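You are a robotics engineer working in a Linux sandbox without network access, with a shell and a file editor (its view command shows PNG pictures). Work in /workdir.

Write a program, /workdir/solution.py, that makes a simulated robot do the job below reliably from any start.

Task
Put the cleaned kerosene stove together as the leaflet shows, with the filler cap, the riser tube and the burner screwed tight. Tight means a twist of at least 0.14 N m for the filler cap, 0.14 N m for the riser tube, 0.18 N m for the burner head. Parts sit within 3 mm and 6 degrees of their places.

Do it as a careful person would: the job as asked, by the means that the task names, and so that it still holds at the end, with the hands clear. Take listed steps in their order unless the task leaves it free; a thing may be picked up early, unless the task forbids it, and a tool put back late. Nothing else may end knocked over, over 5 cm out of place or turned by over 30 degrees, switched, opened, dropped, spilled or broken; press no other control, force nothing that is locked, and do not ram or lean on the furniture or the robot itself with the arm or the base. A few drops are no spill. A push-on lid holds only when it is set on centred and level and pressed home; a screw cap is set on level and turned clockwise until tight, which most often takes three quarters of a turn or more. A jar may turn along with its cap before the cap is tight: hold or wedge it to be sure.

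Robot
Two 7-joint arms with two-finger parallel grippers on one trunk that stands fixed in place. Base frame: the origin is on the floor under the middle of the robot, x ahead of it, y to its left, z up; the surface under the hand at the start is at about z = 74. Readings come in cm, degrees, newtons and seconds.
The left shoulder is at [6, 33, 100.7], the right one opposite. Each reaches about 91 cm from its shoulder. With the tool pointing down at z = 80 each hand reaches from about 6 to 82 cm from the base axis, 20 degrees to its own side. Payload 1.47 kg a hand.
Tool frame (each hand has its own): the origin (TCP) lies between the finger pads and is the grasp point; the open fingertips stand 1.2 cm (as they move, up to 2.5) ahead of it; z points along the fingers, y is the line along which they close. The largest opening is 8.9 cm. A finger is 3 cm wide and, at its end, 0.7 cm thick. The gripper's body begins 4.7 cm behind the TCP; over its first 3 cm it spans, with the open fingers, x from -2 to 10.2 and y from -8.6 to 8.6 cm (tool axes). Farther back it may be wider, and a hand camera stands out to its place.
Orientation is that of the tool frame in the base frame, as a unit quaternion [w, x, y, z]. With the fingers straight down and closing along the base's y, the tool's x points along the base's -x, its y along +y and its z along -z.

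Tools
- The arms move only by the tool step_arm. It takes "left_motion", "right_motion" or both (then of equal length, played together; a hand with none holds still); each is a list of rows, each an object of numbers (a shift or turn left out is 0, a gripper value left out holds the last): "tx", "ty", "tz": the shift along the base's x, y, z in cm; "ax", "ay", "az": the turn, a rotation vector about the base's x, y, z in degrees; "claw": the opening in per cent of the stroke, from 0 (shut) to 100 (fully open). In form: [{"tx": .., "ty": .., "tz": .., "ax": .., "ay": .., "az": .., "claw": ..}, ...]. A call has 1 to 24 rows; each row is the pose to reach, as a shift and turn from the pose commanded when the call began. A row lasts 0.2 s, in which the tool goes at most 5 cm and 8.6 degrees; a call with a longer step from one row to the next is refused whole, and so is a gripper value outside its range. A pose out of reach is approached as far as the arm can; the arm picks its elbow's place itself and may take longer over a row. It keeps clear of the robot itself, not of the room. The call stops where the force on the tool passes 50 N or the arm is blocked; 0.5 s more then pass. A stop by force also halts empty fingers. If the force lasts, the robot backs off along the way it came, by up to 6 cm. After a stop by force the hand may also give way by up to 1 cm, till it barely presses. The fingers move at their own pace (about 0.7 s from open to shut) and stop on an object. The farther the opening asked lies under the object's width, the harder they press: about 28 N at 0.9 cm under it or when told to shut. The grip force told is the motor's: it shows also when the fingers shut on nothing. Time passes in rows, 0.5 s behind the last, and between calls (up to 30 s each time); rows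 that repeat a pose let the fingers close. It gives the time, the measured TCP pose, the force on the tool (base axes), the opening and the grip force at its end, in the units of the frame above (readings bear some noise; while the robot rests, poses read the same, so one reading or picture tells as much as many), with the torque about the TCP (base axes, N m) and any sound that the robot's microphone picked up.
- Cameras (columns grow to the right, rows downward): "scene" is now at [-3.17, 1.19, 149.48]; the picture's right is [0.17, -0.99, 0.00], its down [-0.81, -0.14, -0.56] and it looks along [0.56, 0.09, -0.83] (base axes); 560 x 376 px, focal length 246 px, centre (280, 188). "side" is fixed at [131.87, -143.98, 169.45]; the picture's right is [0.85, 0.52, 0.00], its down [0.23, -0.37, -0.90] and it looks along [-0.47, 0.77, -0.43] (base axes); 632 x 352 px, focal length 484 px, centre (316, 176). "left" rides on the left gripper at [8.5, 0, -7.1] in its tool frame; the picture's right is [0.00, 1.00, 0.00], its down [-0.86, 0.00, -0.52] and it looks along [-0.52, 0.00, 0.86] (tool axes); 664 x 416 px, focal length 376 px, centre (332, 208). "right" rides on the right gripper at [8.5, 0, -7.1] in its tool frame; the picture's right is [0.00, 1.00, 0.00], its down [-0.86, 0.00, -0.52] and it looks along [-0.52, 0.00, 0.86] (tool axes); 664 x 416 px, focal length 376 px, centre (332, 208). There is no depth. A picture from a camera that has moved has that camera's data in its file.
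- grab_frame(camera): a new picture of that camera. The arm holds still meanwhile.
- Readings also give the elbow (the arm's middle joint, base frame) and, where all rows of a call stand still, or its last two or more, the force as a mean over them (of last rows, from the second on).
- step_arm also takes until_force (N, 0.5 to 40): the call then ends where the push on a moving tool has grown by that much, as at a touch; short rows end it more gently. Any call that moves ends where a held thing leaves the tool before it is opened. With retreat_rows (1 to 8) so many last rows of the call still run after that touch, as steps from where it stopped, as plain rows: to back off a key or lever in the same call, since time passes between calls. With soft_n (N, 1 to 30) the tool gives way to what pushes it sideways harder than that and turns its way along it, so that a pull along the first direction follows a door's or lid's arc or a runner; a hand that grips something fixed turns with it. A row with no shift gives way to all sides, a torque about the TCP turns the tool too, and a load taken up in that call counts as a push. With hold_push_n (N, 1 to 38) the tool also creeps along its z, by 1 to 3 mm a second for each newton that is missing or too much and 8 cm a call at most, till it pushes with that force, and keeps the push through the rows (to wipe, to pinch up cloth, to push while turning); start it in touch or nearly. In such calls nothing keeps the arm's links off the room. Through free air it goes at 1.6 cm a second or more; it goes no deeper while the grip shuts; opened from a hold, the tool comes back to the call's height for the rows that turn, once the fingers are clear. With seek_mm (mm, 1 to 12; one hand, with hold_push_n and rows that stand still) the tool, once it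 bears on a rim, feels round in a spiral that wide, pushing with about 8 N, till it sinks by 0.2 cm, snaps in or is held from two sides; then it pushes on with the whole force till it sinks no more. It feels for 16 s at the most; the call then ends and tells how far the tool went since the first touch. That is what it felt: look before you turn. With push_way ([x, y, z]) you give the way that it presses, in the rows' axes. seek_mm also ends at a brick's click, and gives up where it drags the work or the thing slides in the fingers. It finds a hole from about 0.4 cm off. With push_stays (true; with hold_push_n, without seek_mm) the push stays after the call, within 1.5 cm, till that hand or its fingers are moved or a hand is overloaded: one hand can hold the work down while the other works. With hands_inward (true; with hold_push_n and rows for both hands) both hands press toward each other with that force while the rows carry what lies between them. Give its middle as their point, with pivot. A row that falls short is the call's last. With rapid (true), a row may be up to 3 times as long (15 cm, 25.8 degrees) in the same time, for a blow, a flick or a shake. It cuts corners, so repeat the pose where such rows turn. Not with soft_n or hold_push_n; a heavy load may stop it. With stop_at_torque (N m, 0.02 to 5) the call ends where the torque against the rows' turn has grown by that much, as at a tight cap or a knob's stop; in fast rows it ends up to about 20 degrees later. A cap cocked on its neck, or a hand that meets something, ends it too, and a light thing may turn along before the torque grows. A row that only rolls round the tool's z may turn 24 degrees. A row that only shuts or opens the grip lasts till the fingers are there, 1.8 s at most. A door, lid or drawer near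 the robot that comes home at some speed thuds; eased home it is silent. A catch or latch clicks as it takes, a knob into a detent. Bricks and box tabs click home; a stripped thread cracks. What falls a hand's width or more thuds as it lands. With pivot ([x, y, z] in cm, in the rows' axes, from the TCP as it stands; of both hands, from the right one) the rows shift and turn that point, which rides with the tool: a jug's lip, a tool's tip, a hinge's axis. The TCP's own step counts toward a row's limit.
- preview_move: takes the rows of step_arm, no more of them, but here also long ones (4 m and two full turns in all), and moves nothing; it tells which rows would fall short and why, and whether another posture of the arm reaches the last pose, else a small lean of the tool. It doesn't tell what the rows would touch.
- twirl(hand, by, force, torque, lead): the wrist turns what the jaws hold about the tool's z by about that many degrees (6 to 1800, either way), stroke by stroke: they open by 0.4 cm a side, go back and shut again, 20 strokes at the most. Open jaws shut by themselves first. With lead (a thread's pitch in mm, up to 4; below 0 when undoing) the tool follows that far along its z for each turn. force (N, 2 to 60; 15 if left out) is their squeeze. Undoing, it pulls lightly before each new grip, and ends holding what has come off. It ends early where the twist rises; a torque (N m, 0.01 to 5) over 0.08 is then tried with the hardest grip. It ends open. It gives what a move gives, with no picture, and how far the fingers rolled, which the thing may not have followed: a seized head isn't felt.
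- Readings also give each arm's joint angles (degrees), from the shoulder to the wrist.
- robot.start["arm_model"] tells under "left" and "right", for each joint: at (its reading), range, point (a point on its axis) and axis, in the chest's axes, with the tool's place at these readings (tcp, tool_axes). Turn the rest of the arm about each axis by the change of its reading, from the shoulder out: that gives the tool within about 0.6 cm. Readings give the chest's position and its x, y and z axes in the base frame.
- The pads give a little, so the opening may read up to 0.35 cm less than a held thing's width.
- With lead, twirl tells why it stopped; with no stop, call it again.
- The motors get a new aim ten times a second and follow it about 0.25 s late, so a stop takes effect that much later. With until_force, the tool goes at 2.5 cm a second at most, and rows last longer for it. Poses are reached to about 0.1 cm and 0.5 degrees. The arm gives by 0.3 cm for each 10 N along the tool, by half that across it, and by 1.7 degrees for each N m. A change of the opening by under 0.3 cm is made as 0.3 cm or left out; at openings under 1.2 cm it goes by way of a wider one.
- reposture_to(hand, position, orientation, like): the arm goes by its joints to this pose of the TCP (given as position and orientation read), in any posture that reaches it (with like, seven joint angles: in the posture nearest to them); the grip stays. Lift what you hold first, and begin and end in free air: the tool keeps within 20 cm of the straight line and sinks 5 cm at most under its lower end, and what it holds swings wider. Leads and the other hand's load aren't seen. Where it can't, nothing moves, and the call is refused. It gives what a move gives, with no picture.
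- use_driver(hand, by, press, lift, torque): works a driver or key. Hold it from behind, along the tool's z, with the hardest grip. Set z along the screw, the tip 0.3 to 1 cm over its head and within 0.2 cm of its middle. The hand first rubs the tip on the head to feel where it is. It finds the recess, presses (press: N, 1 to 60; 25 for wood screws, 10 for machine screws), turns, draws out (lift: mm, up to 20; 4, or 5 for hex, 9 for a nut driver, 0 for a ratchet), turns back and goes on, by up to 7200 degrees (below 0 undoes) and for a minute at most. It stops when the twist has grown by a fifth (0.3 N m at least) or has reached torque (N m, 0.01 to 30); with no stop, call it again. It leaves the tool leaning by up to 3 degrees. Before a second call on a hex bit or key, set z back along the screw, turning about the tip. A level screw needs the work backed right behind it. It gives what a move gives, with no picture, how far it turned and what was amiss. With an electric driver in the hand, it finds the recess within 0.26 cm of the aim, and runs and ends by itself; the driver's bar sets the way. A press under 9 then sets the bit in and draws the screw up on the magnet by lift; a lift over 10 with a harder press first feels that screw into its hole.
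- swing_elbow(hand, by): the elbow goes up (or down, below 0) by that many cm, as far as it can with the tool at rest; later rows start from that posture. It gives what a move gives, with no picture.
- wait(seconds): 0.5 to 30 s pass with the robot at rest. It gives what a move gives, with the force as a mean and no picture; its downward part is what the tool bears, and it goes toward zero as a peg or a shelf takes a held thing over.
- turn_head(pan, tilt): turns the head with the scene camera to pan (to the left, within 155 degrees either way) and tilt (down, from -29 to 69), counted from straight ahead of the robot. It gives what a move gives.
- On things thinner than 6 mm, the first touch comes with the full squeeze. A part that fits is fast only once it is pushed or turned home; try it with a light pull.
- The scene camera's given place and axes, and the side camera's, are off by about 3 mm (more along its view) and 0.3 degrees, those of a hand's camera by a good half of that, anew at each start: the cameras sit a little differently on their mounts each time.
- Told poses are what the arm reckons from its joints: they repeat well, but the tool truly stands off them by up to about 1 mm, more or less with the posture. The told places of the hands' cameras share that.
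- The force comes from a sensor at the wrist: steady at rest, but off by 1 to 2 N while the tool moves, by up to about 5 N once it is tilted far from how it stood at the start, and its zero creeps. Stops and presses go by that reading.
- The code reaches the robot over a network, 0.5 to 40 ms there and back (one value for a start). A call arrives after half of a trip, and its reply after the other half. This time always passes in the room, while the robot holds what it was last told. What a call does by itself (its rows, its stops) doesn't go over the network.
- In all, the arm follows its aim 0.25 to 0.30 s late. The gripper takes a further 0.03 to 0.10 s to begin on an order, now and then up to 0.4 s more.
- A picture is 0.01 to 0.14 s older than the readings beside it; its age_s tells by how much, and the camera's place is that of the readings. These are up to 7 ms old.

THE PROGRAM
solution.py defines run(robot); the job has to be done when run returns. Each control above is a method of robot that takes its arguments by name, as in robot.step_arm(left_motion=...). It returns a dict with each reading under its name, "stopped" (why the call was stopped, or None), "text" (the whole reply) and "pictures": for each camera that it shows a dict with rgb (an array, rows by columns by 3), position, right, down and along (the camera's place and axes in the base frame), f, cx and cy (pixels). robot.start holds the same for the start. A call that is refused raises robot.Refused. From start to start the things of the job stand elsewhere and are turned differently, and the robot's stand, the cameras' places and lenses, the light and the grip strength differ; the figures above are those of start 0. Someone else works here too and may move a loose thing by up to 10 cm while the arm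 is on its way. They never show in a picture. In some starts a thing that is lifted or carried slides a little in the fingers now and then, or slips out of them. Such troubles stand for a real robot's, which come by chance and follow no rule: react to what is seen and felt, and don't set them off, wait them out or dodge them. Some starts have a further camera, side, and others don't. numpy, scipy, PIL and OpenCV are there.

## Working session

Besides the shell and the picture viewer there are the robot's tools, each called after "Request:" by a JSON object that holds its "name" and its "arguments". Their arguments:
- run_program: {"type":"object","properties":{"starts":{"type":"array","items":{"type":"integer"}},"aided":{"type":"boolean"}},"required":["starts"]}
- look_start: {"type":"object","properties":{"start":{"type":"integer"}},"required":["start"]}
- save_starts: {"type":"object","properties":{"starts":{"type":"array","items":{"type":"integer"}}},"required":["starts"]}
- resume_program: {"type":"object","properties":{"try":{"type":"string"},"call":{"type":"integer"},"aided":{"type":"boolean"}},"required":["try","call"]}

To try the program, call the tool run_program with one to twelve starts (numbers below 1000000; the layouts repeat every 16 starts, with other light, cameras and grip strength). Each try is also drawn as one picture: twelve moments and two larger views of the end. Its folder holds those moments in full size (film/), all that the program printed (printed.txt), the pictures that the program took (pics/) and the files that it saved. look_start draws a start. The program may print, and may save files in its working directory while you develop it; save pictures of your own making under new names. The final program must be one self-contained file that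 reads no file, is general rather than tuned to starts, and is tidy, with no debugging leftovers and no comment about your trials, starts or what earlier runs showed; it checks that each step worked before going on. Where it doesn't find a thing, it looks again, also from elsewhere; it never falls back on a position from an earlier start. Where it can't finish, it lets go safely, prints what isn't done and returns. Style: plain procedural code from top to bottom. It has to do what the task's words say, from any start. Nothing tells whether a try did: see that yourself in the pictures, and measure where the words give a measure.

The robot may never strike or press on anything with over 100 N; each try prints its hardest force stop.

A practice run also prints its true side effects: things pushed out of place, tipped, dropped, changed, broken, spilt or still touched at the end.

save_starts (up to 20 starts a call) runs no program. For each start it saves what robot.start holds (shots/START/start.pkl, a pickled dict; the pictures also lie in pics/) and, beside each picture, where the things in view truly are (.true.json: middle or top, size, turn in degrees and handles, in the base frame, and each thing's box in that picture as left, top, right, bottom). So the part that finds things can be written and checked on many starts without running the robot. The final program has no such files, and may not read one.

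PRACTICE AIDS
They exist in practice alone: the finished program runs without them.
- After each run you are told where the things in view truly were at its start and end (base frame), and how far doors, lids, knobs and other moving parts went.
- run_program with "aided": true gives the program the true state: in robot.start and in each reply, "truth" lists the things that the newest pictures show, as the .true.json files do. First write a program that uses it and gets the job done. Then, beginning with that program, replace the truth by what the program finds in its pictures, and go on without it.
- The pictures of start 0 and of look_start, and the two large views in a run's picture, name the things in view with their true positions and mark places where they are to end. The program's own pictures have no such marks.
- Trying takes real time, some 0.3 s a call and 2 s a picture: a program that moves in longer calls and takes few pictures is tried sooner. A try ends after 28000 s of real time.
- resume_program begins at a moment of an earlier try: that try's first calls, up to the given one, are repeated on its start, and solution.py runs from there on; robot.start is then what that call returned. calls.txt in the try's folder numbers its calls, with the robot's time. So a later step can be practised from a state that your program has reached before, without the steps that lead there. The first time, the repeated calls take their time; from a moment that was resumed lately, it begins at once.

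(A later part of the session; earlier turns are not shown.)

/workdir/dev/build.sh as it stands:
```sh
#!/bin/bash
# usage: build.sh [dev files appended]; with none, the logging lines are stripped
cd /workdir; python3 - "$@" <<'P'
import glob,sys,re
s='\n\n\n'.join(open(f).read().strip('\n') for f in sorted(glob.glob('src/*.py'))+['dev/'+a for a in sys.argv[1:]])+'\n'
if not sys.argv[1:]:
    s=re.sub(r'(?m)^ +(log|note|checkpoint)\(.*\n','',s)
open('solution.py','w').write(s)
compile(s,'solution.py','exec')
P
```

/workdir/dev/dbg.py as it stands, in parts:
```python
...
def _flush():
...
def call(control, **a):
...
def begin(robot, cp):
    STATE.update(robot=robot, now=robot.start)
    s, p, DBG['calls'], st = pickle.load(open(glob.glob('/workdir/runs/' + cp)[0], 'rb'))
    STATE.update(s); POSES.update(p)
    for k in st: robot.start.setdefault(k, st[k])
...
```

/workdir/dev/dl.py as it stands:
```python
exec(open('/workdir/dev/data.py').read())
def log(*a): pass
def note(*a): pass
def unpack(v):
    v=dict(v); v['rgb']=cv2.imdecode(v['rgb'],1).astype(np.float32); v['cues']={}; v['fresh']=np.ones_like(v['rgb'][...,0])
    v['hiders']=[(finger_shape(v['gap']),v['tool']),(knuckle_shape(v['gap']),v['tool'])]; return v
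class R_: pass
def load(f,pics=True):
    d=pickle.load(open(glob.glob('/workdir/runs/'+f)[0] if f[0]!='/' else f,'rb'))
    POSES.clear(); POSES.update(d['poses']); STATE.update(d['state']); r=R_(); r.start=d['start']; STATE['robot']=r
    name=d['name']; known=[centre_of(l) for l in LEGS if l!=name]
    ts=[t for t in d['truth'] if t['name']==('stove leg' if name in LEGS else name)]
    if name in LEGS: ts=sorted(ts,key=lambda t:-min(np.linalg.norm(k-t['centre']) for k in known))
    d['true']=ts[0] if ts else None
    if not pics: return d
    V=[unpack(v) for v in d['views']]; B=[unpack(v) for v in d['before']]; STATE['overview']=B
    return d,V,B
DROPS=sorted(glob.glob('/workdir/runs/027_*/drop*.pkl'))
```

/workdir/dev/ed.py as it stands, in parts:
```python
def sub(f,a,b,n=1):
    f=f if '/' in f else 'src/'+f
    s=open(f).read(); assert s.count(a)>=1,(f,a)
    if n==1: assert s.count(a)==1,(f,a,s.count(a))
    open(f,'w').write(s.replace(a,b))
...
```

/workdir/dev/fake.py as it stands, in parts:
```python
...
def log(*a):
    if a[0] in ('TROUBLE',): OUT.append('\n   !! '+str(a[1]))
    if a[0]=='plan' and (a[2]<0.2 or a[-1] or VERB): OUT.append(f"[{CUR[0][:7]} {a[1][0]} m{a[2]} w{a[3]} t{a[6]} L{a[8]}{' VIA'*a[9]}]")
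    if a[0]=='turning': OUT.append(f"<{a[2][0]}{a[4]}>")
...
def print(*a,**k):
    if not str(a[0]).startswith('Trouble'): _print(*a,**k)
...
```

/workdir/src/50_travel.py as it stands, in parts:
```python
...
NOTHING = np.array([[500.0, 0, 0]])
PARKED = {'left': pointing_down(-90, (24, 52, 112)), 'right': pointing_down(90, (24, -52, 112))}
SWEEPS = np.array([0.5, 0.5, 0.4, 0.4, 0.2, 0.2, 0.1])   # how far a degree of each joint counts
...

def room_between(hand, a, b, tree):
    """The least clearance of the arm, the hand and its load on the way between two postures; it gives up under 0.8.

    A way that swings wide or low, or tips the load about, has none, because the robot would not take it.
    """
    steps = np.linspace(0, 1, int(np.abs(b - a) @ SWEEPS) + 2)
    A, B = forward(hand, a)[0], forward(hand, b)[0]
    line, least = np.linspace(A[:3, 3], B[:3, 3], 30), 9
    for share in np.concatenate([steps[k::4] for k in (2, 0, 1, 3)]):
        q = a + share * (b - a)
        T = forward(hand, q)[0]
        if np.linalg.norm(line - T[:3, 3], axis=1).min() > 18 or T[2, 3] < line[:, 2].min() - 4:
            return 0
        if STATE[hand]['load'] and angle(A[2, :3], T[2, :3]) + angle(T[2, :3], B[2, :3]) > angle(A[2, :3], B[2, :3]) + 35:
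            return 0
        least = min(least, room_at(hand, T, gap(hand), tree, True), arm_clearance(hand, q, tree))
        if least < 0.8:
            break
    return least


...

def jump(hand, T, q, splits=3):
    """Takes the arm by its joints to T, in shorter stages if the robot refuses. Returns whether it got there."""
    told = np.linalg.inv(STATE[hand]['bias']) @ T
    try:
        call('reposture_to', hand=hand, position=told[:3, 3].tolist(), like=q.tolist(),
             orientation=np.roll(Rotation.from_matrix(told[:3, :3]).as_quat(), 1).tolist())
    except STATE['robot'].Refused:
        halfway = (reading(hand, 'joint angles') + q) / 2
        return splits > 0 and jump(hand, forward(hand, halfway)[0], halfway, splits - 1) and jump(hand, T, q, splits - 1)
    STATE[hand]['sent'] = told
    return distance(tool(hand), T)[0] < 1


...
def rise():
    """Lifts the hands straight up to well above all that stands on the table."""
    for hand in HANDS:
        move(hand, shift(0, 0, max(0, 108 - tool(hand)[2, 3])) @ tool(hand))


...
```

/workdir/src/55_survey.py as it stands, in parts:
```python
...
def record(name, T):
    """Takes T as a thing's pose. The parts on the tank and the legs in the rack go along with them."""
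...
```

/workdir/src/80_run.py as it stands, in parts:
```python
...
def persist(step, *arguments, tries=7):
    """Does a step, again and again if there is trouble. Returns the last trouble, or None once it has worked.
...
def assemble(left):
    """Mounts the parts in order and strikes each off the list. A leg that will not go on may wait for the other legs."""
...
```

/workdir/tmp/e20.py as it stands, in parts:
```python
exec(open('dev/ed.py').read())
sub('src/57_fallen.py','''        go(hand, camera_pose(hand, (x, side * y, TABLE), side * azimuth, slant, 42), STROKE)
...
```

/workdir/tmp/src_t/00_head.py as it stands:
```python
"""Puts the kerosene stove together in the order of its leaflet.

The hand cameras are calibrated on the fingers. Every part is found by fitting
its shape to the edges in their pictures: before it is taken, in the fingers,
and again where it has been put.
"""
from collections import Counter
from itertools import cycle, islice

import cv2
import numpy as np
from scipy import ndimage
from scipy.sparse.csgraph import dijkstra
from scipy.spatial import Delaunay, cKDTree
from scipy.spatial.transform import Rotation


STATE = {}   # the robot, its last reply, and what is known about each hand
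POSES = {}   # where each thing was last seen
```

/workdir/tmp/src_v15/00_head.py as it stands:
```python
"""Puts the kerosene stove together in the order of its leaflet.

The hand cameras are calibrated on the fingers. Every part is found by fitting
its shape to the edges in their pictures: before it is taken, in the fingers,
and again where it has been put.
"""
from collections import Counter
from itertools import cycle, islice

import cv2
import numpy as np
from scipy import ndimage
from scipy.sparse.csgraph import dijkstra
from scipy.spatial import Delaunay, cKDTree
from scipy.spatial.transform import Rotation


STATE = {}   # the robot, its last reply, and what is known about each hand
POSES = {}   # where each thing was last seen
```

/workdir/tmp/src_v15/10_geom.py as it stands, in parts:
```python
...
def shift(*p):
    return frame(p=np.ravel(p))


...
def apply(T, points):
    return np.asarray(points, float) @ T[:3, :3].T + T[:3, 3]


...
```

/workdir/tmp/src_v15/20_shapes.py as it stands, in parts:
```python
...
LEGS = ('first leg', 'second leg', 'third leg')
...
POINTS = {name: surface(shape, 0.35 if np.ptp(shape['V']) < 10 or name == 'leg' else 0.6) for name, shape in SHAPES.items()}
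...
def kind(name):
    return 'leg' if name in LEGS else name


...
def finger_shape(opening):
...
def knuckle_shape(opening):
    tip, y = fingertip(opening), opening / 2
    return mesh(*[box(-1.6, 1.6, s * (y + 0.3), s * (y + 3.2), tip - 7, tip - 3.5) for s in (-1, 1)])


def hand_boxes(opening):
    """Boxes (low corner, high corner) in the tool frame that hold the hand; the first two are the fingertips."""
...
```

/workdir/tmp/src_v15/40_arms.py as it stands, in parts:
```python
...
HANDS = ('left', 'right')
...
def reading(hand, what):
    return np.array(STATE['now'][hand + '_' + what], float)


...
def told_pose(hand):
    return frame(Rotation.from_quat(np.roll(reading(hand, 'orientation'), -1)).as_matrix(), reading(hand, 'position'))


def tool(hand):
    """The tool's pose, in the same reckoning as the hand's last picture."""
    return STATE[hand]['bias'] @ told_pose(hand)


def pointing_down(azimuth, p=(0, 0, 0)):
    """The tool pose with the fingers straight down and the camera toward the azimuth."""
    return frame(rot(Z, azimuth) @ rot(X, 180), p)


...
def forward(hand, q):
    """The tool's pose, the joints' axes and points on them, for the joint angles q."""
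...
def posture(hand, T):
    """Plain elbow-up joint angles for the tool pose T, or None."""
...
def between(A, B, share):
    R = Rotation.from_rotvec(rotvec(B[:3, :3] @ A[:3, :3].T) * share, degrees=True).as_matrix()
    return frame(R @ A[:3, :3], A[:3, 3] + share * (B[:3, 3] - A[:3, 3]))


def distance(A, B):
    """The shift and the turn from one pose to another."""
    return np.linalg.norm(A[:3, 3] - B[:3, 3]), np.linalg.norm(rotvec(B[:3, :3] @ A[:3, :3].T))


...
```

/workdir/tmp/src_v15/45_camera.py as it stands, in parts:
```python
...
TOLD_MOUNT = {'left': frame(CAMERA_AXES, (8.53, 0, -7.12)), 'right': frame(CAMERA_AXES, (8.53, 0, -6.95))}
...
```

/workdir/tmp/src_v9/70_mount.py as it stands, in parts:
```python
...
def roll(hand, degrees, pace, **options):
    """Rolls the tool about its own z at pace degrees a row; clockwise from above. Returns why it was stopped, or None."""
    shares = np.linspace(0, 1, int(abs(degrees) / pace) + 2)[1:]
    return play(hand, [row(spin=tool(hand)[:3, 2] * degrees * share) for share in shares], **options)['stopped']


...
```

```bash
cd /workdir && export OMP_NUM_THREADS=1 && cat > tmp/w13.py <<'E'
exec(open('/workdir/dev/dl.py').read())
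run='/workdir/runs/041_start7'
s,p,_,st=pickle.load(open(run+'/cp_put_filler_cap.pkl','rb')); STATE.update(s); POSES.update(p); r=R_(); r.start=st; STATE['robot']=r
print(np.array(st['arm_model']['left']['range']))
legs=[apply(POSES[n],POINTS[kind(n)]) for n in LEGS]; legs=[l[l[:,2]>88] for l in legs]; print([l[l[:,2].argmax()].round(1) for l in legs])
q0=np.array([31,5.2,-0.8,129.1,-81.2,40.3,-62.2]); q1=np.array([-42.8,-40.6,-2.5,126.2,-1.6,94.5,-134.8])
def gaps(path):
    out=[]
    for l in legs:
        best=(9,)
        for q in path:
            T=forward('left',q)[0]; own=apply(np.linalg.inv(T),l)[:,None]; B=hand_boxes(3.77)
            d=np.maximum(B[:,0]-own,own-B[:,1]).max(2).min(0); best=min(best,(round(d.min(),1),int(d.argmin())))
        out.append(best)
    return out
S=np.linspace(0,1,50)
print('straight',gaps([q0+a*(q1-q0) for a in S]))
for j in (0,1,4,5,6):
    for lag in (-0.3,-0.15,0.15,0.3):
        print('joint',j+1,'lead',lag,gaps([q0+np.clip(a+lag*(np.arange(7)==j),0,1)*(q1-q0) for a in np.linspace(-0.3,1,60)]))
print('each at 50 deg/s',gaps([q0+np.clip(q1-q0,-a*80,a*80) for a in S]))
A,B=forward('left',q0)[0],forward('left',q1)[0]
for a in (0.25,0.5): print(forward('left',q0+a*(q1-q0))[0][:3,3],between(A,B,a)[:3,3])
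E
python3 tmp/w13.py | sed 's/np.float64//g'
```

```text
[[-175.  175.]
 [-116.  118.]
 [-175.  175.]
 [  -3.  181.]
 [-175.  175.]
 [ -95.  178.]
 [-175.  175.]]
[array([59.2, 33.5, 93.8]), array([53.7, 33.6, 93.8]), array([48.2, 33.6, 93.8])]
straight [((2.7), 1), ((3.2), 0), ((4.4), 8)]
joint 1 lead -0.3 [((8.8), 1), ((7.1), 1), ((6.0), 0)]
joint 1 lead -0.15 [((5.4), 1), ((4.4), 0), ((5.5), 4)]
joint 1 lead 0.15 [((0.1), 0), ((1.8), 8), ((1.4), 8)]
joint 1 lead 0.3 [((-0.6), 2), ((-1.2), 8), ((0.7), 8)]
joint 2 lead -0.3 [((-0.4), 5), ((-1.0), 4), ((-2.5), 8)]
joint 2 lead -0.15 [((-0.4), 3), ((0.1), 4), ((1.0), 8)]
joint 2 lead 0.15 [((6.6), 0), ((6.5), 0), ((7.3), 6)]
joint 2 lead 0.3 [(9,), (9,), (9,)]
joint 5 lead -0.3 [((3.3), 0), ((4.2), 8), ((3.4), 8)]
joint 5 lead -0.15 [((3.3), 0), ((4.1), 8), ((3.1), 8)]
joint 5 lead 0.15 [((2.2), 1), ((1.1), 0), ((3.3), 4)]
joint 5 lead 0.3 [((2.5), 1), ((0.9), 1), ((1.9), 0)]
joint 6 lead -0.3 [((3.8), 0), ((3.8), 4), ((5.8), 6)]
joint 6 lead -0.15 [((3.4), 0), ((3.7), 4), ((5.4), 6)]
joint 6 lead 0.15 [((2.3), 1), ((2.7), 0), ((3.3), 8)]
joint 6 lead 0.3 [((1.9), 1), ((2.5), 0), ((2.2), 8)]
joint 7 lead -0.3 [((2.8), 0), ((2.8), 0), ((4.4), 6)]
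joint 7 lead -0.15 [((2.8), 0), ((3.0), 0), ((4.4), 6)]
joint 7 lead 0.15 [((2.6), 1), ((3.7), 4), ((4.3), 8)]
joint 7 lead 0.3 [((2.2), 1), ((4.2), 4), ((4.4), 8)]
each at 50 deg/s [((5.2), 0), ((5.5), 4), ((6.6), 8)]
[ 56.46  36.72 101.44] [49.06 24.02 98.02]
[ 45.3   51.45 106.06] [ 40.64  33.37 102.68]
```

```bash
cd /workdir && cat > dev/t_swing.py <<'E'
def run(robot):
    STATE.update(robot=robot, now=robot.start, clutter=NOTHING)
    for hand in HANDS:
        STATE[hand] = {'bias': np.eye(4), 'mount': TOLD_MOUNT[hand], 'sent': told_pose(hand), 'missed': [], 'load': None, 'holds tank': False}
    rise(); jump('right', PARKED['right'], posture('right', PARKED['right']))
    h = 'left'; a = posture(h, pointing_down(-20, (56, 12, 118))); print(a)
    for swing_ in (60, 70, 80, 90, 100, 110, 125):
        b = a - np.array([swing_, 0, 0, 0, 0, 0, 0]); out = []
        for n in range(4):
            jump(h, forward(h, a)[0], a); was = reading(h, 'joint angles'); t = STATE['now']['time_s']
            ok = jump(h, forward(h, b)[0], b, 0); out.append('%s %.1f/%.0f' % (ok, STATE['now']['time_s'] - t, np.abs(reading(h, 'joint angles') - was).max()))
        pts = np.array([forward(h, a + (b - a) * s)[0][:3, 3] for s in np.linspace(0, 1, 30)])
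        print(swing_, 'bow %.1f' % cKDTree(np.linspace(pts[0], pts[-1], 200)).query(pts)[0].max(), ' '.join(out), reading(h, 'joint angles'))
E
dev/build.sh dbg.py t_swing.py
```

```text
(no output)
```

Request:
{"name": "run_program", "arguments": {"starts": [7]}}

```text
start 7: the program ran to its end; ended at 164 s after 59 calls; force stops 0; side effects: none; picture: runs/055_start7/film.png
truly, at the start (base frame, cm): stove tank middle [58.4, 12.7, 79.4], turned 13.0 degrees; spirit cup middle [43.5, -15.0, 75.4], turned -90.0 degrees; flame ring middle [52.0, -7.5, 75.7], turned -90.0 degrees; flame cap middle [50.9, -18.4, 75.9], turned -28.0 degrees; pump plunger middle [59.7, 42.4, 78.4], turned 118.0 degrees; stove leg middle [48.2, 35.6, 84.3], turned -91.0 degrees; stove leg middle [53.7, 35.5, 84.3], turned -91.0 degrees; stove leg middle [59.2, 35.5, 84.3], turned -91.0 degrees; pan ring middle [64.0, -15.0, 76.1], turned -90.0 degrees; filler cap middle [52.1, -25.7, 75.6], turned -5.0 degrees; riser tube middle [47.0, -26.2, 76.1], turned -24.0 degrees; burner head middle [43.5, -6.5, 77.2], turned -90.0 degrees; leg rack middle [56.7, 37.5, 75.9], turned -91.0 degrees; burner parts board middle [56.5, -15.0, 74.8], turned -90.0 degrees
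truly, at the end (base frame, cm): stove tank middle [58.4, 12.7, 79.4], turned 13.0 degrees; spirit cup middle [43.5, -15.0, 75.4], turned -90.0 degrees; flame ring middle [52.0, -7.5, 75.7], turned -90.0 degrees; flame cap middle [50.9, -18.4, 75.9], turned -28.0 degrees; pump plunger middle [59.7, 42.4, 78.4], turned 118.0 degrees; stove leg middle [48.2, 35.6, 84.3], turned -91.0 degrees; stove leg middle [53.7, 35.5, 84.3], turned -91.0 degrees; stove leg middle [59.2, 35.5, 84.3], turned -91.0 degrees; pan ring middle [64.0, -15.0, 76.1], turned -90.0 degrees; filler cap middle [52.1, -25.7, 75.6], turned -5.0 degrees; riser tube middle [47.0, -26.2, 76.1], turned -24.0 degrees; burner head middle [43.5, -6.5, 77.2], turned -90.0 degrees
[ 22.78  21.73   0.    52.64   0.01 105.62   2.78]
60 bow 7.3 True 1.9/59 True 1.9/59 True 1.9/59 True 1.9/58 [-36.5  21.7  -1.3  52.6   0.4 105.7   2.4]
70 bow 9.8 True 2.1/68 True 2.9/69 True 2.1/68 True 2.9/68 [-45.7  21.9  -2.5  52.4   1.1 105.8   2.1]
80 bow 12.7 True 2.4/79 True 2.3/79 True 2.3/80 True 2.4/78 [-57.3  21.8   0.   52.7   0.  105.4   2.7]
90 bow 15.9 True 2.5/89 True 3.3/87 True 2.5/89 True 2.7/89 [-66.4  21.6  -1.3  52.8   0.5 105.4   2.4]
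100 bow 19.3 True 2.8/98 True 3.5/98 True 3.5/97 True 3.5/98 [-75.9  22.3  -2.1  51.7   0.7 106.2   2.3]
110 bow 23.1 True 2.8/107 True 2.9/107 True 3.7/108 True 3.7/108 [-85.5  22.   -2.9  52.2   1.3 106.    2.3]
125 bow 29.1 True 3.2/120 True 4.0/123 True 3.9/122 True 3.3/123 [-101.1   22.    -2.    52.1    1.   105.9    2.3]
```

```bash
cd /workdir
python3 - <<'E'
exec(open('dev/ed.py').read())
f='src/50_travel.py'
sub(f,'''def jump(hand, T, q, splits=3):
    """Takes the arm by its joints to T, in shorter stages if the robot refuses. Returns whether it got there."""
    told = np.linalg.inv(STATE[hand]['bias']) @ T
    try:
        call('reposture_to', hand=hand, position=told[:3, 3].tolist(), like=q.tolist(),
             orientation=np.roll(Rotation.from_matrix(told[:3, :3]).as_quat(), 1).tolist())
    except STATE['robot'].Refused:
        halfway = (reading(hand, 'joint angles') + q) / 2
        return splits > 0 and jump(hand, forward(hand, halfway)[0], halfway, splits - 1) and jump(hand, T, q, splits - 1)
    STATE[hand]['sent'] = told
    return distance(tool(hand), T)[0] < 1
''','''def strays(hand, a, b, wide, low):
    """Whether the tool swings more than wide off the straight way between two postures, or more than low under its lower end."""
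    path = np.array([forward(hand, q)[0][:3, 3] for q in np.linspace(a, b, 9)])
    line = np.linspace(path[0], path[-1], 30)
    return np.linalg.norm(path[:, None] - line, axis=2).min(1).max() > wide or path[:, 2].min() < line[:, 2].min() - low


def jump(hand, T, q, splits=4):
    """Takes the arm by its joints to T. Returns whether it got there.

    It goes in stages if the robot refuses, or if the tool would stray so far that the robot might choose a way of its own.
    """
    told, now = np.linalg.inv(STATE[hand]['bias']) @ T, reading(hand, 'joint angles')
    if not strays(hand, now, q, 8, 2):
        with suppress(STATE['robot'].Refused):
            call('reposture_to', hand=hand, position=told[:3, 3].tolist(), like=q.tolist(),
                 orientation=np.roll(Rotation.from_matrix(told[:3, :3]).as_quat(), 1).tolist())
            STATE[hand]['sent'] = told
            return distance(tool(hand), T)[0] < 1
    halfway = (now + q) / 2
    return splits > 0 and jump(hand, forward(hand, halfway)[0], halfway, splits - 1) and jump(hand, T, q, splits - 1)
''')
sub('src/00_head.py',"from collections import Counter\n","from collections import Counter\nfrom contextlib import suppress\n")
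sub(f,'''    A way that swings wide or low, or tips the load about, has none, because the robot would not take it.
    """
    steps = np.linspace(0, 1, int(np.abs(b - a) @ SWEEPS) + 2)
    A, B = forward(hand, a)[0], forward(hand, b)[0]
    line, least = np.linspace(A[:3, 3], B[:3, 3], 30), 9
''','''    A way that swings wide or low, or tips the load about, has none.
    """
    if strays(hand, a, b, 18, 4):
        return 0
    steps = np.linspace(0, 1, int(np.abs(b - a) @ SWEEPS) + 2)
    A, B, least = forward(hand, a)[0], forward(hand, b)[0], 9
''')
sub(f,'''        if np.linalg.norm(line - T[:3, 3], axis=1).min() > 18 or T[2, 3] < line[:, 2].min() - 4:
            return 0
''','')
# move strays above room_between
s=open(f).read()
i=s.index('def strays'); j=s.index('def jump'); blk=s[i:j]; s=s[:i]+s[j:]
k=s.index('def room_between'); s=s[:k]+blk+s[k:]; open(f,'w').write(s)
E
cat > dev/t_rack.py <<'E'
def old_overview(run):
    out = []
    for k in range(5, 27, 3):
        v = dict(pickle.load(open('/workdir/runs/%s/v%03d.pkl' % (run, k), 'rb'))[0])
        v['rgb'] = cv2.imdecode(v['rgb'], 1).astype(np.float32); v['cues'] = {}; v['fresh'] = np.ones_like(v['rgb'][..., 0])
        v['hiders'] = [(finger_shape(v['gap']), v['tool']), (knuckle_shape(v['gap']), v['tool'])]; out.append(v)
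    return out
_take9, ONCE = take, [1]
def take(name, plan):
    _take9(name, plan)
    if ONCE:
        ONCE.pop(); record('rack', shift(6, -6, 0) @ POSES['rack']); log('BELIEF SHIFTED')
def run(robot):
    try:
        begin(robot, '041_start7/cp_put_filler_cap.pkl'); STATE['overview'] = old_overview('041_start7'); left = ['filler cap', 'pump plunger']
        STATE['alarms'] = 0
        assemble(left); persist(clear_hands, tries=3); print('left', left)
    finally: _flush()
E
dev/build.sh dbg.py t_rack.py; tail -3 runs/053_start7/calls.txt; export OMP_NUM_THREADS=1; (python3 dev/fake.py "[7,3]" > tmp/fk1.txt 2>&1 &) ; head -5 dev/data.py
```

```text
133 319.3 s step_arm
134 322.0 s reposture_to
135 322.1 s grab_frame
import sys; sys.path.insert(0,'/workdir/dev')
import numpy as np, cv2, pickle, glob, json, time
from vz import sheet
np.set_printoptions(precision=2,suppress=True,linewidth=170)
for f in sorted(glob.glob(__import__('os').environ.get('SRC','/workdir/src')+'/*.py')): exec(compile(open(f).read(),f,'exec'))
```

Request:
{"name": "resume_program", "arguments": {"try": "053_start7", "call": 134}}

```text
start 7: the program ran to its end; ended at 800 s after 202 calls; force stops 0; side effects: none; picture: runs/056_start7/film.png
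truly, at the start (base frame, cm): stove tank middle [58.4, 12.7, 79.4], turned 13.0 degrees; spirit cup middle [43.5, -15.0, 75.4], turned -90.0 degrees; flame ring middle [52.0, -7.5, 75.7], turned -90.0 degrees; flame cap middle [50.9, -18.4, 75.9], turned -28.0 degrees; pump plunger middle [59.7, 42.4, 78.4], turned 118.0 degrees; stove leg middle [48.2, 35.6, 84.3], turned -91.0 degrees; stove leg middle [53.7, 35.5, 84.3], turned -91.0 degrees; stove leg middle [59.2, 35.5, 84.3], turned -91.0 degrees; pan ring middle [64.0, -15.0, 76.1], turned -90.0 degrees; filler cap middle [52.1, -25.7, 75.6], turned -5.0 degrees; riser tube middle [47.0, -26.2, 76.1], turned -24.0 degrees; burner head middle [43.5, -6.5, 77.2], turned -90.0 degrees; leg rack middle [56.7, 37.5, 75.9], turned -91.0 degrees; burner parts board middle [56.5, -15.0, 74.8], turned -90.0 degrees
truly, at the end (base frame, cm): stove tank middle [58.4, 12.7, 79.4], turned 13.0 degrees; spirit cup middle [43.5, -15.0, 75.4], turned -90.0 degrees; flame ring middle [52.0, -7.5, 75.7], turned -90.0 degrees; flame cap middle [50.9, -18.4, 75.9], turned -28.0 degrees; pump plunger middle [60.5, 3.9, 83.7], turned -162.0 degrees; stove leg middle [39.7, 51.5, 84.3], turned -117.0 degrees; stove leg middle [44.6, 49.0, 84.3], turned -117.0 degrees; stove leg middle [49.5, 46.4, 84.3], turned -117.0 degrees; pan ring middle [64.0, -15.0, 76.1], turned -90.0 degrees; filler cap middle [62.8, 16.8, 82.2], turned -166.0 degrees; riser tube middle [47.1, -26.4, 76.2], turned -36.0 degrees; burner head middle [43.5, -6.5, 77.2], turned -90.0 degrees; leg rack middle [48.5, 49.2, 75.9], turned -117.0 degrees
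Trouble: the rack has been moved.
Trouble: the rack has been moved.
left []
```

```bash
cd /workdir; grep -n "seen\|TROUBLE\|checkpoint\|BELIEF\|REFUSED\|tightened\|CHECK" runs/056_start7/log.txt | cut -c1-170; cat tmp/fk1.txt | cut -c1-900; pgrep -af fake.py
```

```text
15:  seen rack 0.6 [48.59 49.02 75.94] tilt 0.1 62.9
16:TROUBLE the rack has been moved
23:  seen tank 0.67 [58.39 12.59 79.3 ] tilt 0.0 -76.4
33:  seen tank 0.45 [58.51 12.57 79.38] tilt 0.0 -76.5
35:CHECK filler cap [0.01 0.06 0.58] 0.7
88:tightened filler cap [0.  0.  0.  0.  0.  0.  0.  0.2] height 0.07
97:  seen tank 0.54 [58.48 12.66 79.42] tilt 0.0 -76.6
99:CHECK filler cap [-0.01 -0.   -0.03] 0.8
100:== checkpoint done filler cap call 211 t 480.1 21:28:23
132:  seen rack 0.54 [48.55 49.11 75.85] tilt 0.1 63.1
133:  seen tank 0.43 [58.52 12.59 79.36] tilt 0.0 -76.6
134:  seen pan ring 0.65 [ 64.07 -15.16  76.01] tilt 0.5 
135:  seen board 0.57 [ 56.58 -15.11  74.73] tilt 0.2 -0.0
136:  seen pan ring 0.65 [ 64.07 -15.16  76.01] tilt 0.5 
137:  seen spirit cup 0.6 [ 43.57 -15.14  75.38] tilt 0.1 
138:  seen burner head 0.64 [43.57 -6.57 77.3 ] tilt 0.0 
139:  seen riser tube 0.58 [ 47.15 -26.47  76.23] tilt 91.1 
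140:  seen flame cap 0.68 [ 50.92 -18.55  75.95] tilt 0.0 
141:  seen flame ring 0.64 [52.04 -7.62 75.7 ] tilt 0.3 
142:  seen pump plunger 0.45 [51.65 47.64 75.6 ] tilt 87.2 
143:  seen pump plunger 0.63 [51.67 47.61 75.95] tilt 86.9 
152:  seen pump plunger 0.62 [51.64 47.57 75.98] tilt 87.0 
153:CHECK pump plunger [-31.86   0.88 -33.46] 47.6
221:  seen pump plunger 0.5 [54.04 43.27 75.89] tilt 84.0 
232:BELIEF SHIFTED
242:  seen tank 0.55 [58.51 12.61 79.41] tilt 0.0 -76.7
250:== checkpoint put pump plunger call 318 t 773.3 21:35:08
260:  seen rack 0.58 [48.56 49.03 75.87] tilt 0.1 62.9
261:TROUBLE the rack has been moved
266:  seen tank 0.5 [58.43 12.6  79.39] tilt 0.0 -76.7
268:CHECK pump plunger [0.01 0.07 0.05] 0.8
269:== checkpoint done pump plunger call 331 t 793.9 21:35:33
7: sim 730s 445 calls cpu 139s [filler  l m0.09 w2.86 t30 L30] <l180> [riser t l m0.01 w2.64 t40 L55] <l180> <l180>
3: sim 756s 464 calls cpu 162s <l120> [pump pl l m0.23 w2.38 t60 L60 VIA] [pump pl l m-0.59 w2.38 t31 L115] <l180> <l180>
```

```bash
cd /workdir && dev/build.sh && python3 dev/lint.py && rm -rf tmp/src_v16 && cp -r src tmp/src_v16 && cp solution.py tmp/final_v16.py && grep -n "open(\|pickle\|log(\|note(\|checkpoint\|import " solution.py; grep -n "#" solution.py | grep -v "^[0-9]*:# ---" | cut -c1-170
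```

```text
2282 lines; longest 140
unused top ['run']
7:from collections import Counter
8:from contextlib import suppress
9:from itertools import cycle, islice
11:import cv2
12:import numpy as np
13:from scipy import ndimage
14:from scipy.sparse.csgraph import dijkstra
15:from scipy.spatial import Delaunay, cKDTree
16:from scipy.spatial.transform import Rotation
442:        light = np.log(view['rgb'] + 12)
1395:    new, old = np.log(view['rgb'] + 80), np.log(np.minimum(old * gain, 255) + 80)
1918:def ways_into_the_open(name):
1942:    for merit, way in ways_into_the_open(name):
19:STATE = {}   # the robot, its last reply, and what is known about each hand
20:POSES = {}   # where each thing was last seen
24:# Lengths are in cm and angles in degrees. A pose is a 4 x 4 matrix.
130:# A part's origin is the middle of its foot and its z points up as it is mounted.
154:# Places in the tank's frame, whose x points the way of the pump tube.
240:# A view is a picture with its camera's pose 'T', with the shapes that may hide something
241:# in it, 'hiders', as (mesh, pose) pairs, and with a mask of the pixels whose edges count, 'fresh'.
388:CUE_STEP = np.float32(1 / 30)   # cues are kept as bytes, in steps of this size
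842:SWEEPS = np.array([0.5, 0.5, 0.4, 0.4, 0.2, 0.2, 0.1])   # how far a degree of each joint counts
1131:# Ways to vary a close look, the best first: cm farther off and degrees flatter.
1136:STAND = np.mgrid[4:16:0.8, -24:24:0.8].reshape(2, -1).T   # the robot's plate between its arms, which is level with the table
1137:SURE, FOUND, LIKELY = 0.5, 0.35, 0.3   # merits of a sighting
1437:        outdone = ((place == place[:, None]) & (score[best] > score[best, None])).sum(1)   # so that no one place fills all ranks
1555:# Grips: the width, the height of the grip's middle, how far the fingertips reach beyond it,
1556:# and by how much the tool may lean off the part's axis.
1747:    deeper = 0.3 * sideways(name, G)   # a lying leg is so flat that the fingertips must touch the ground
1976:# For each part: its place in the tank's frame, how far above that it first meets what takes it,
1977:# and how far above that it comes to rest when it is only set on.
```

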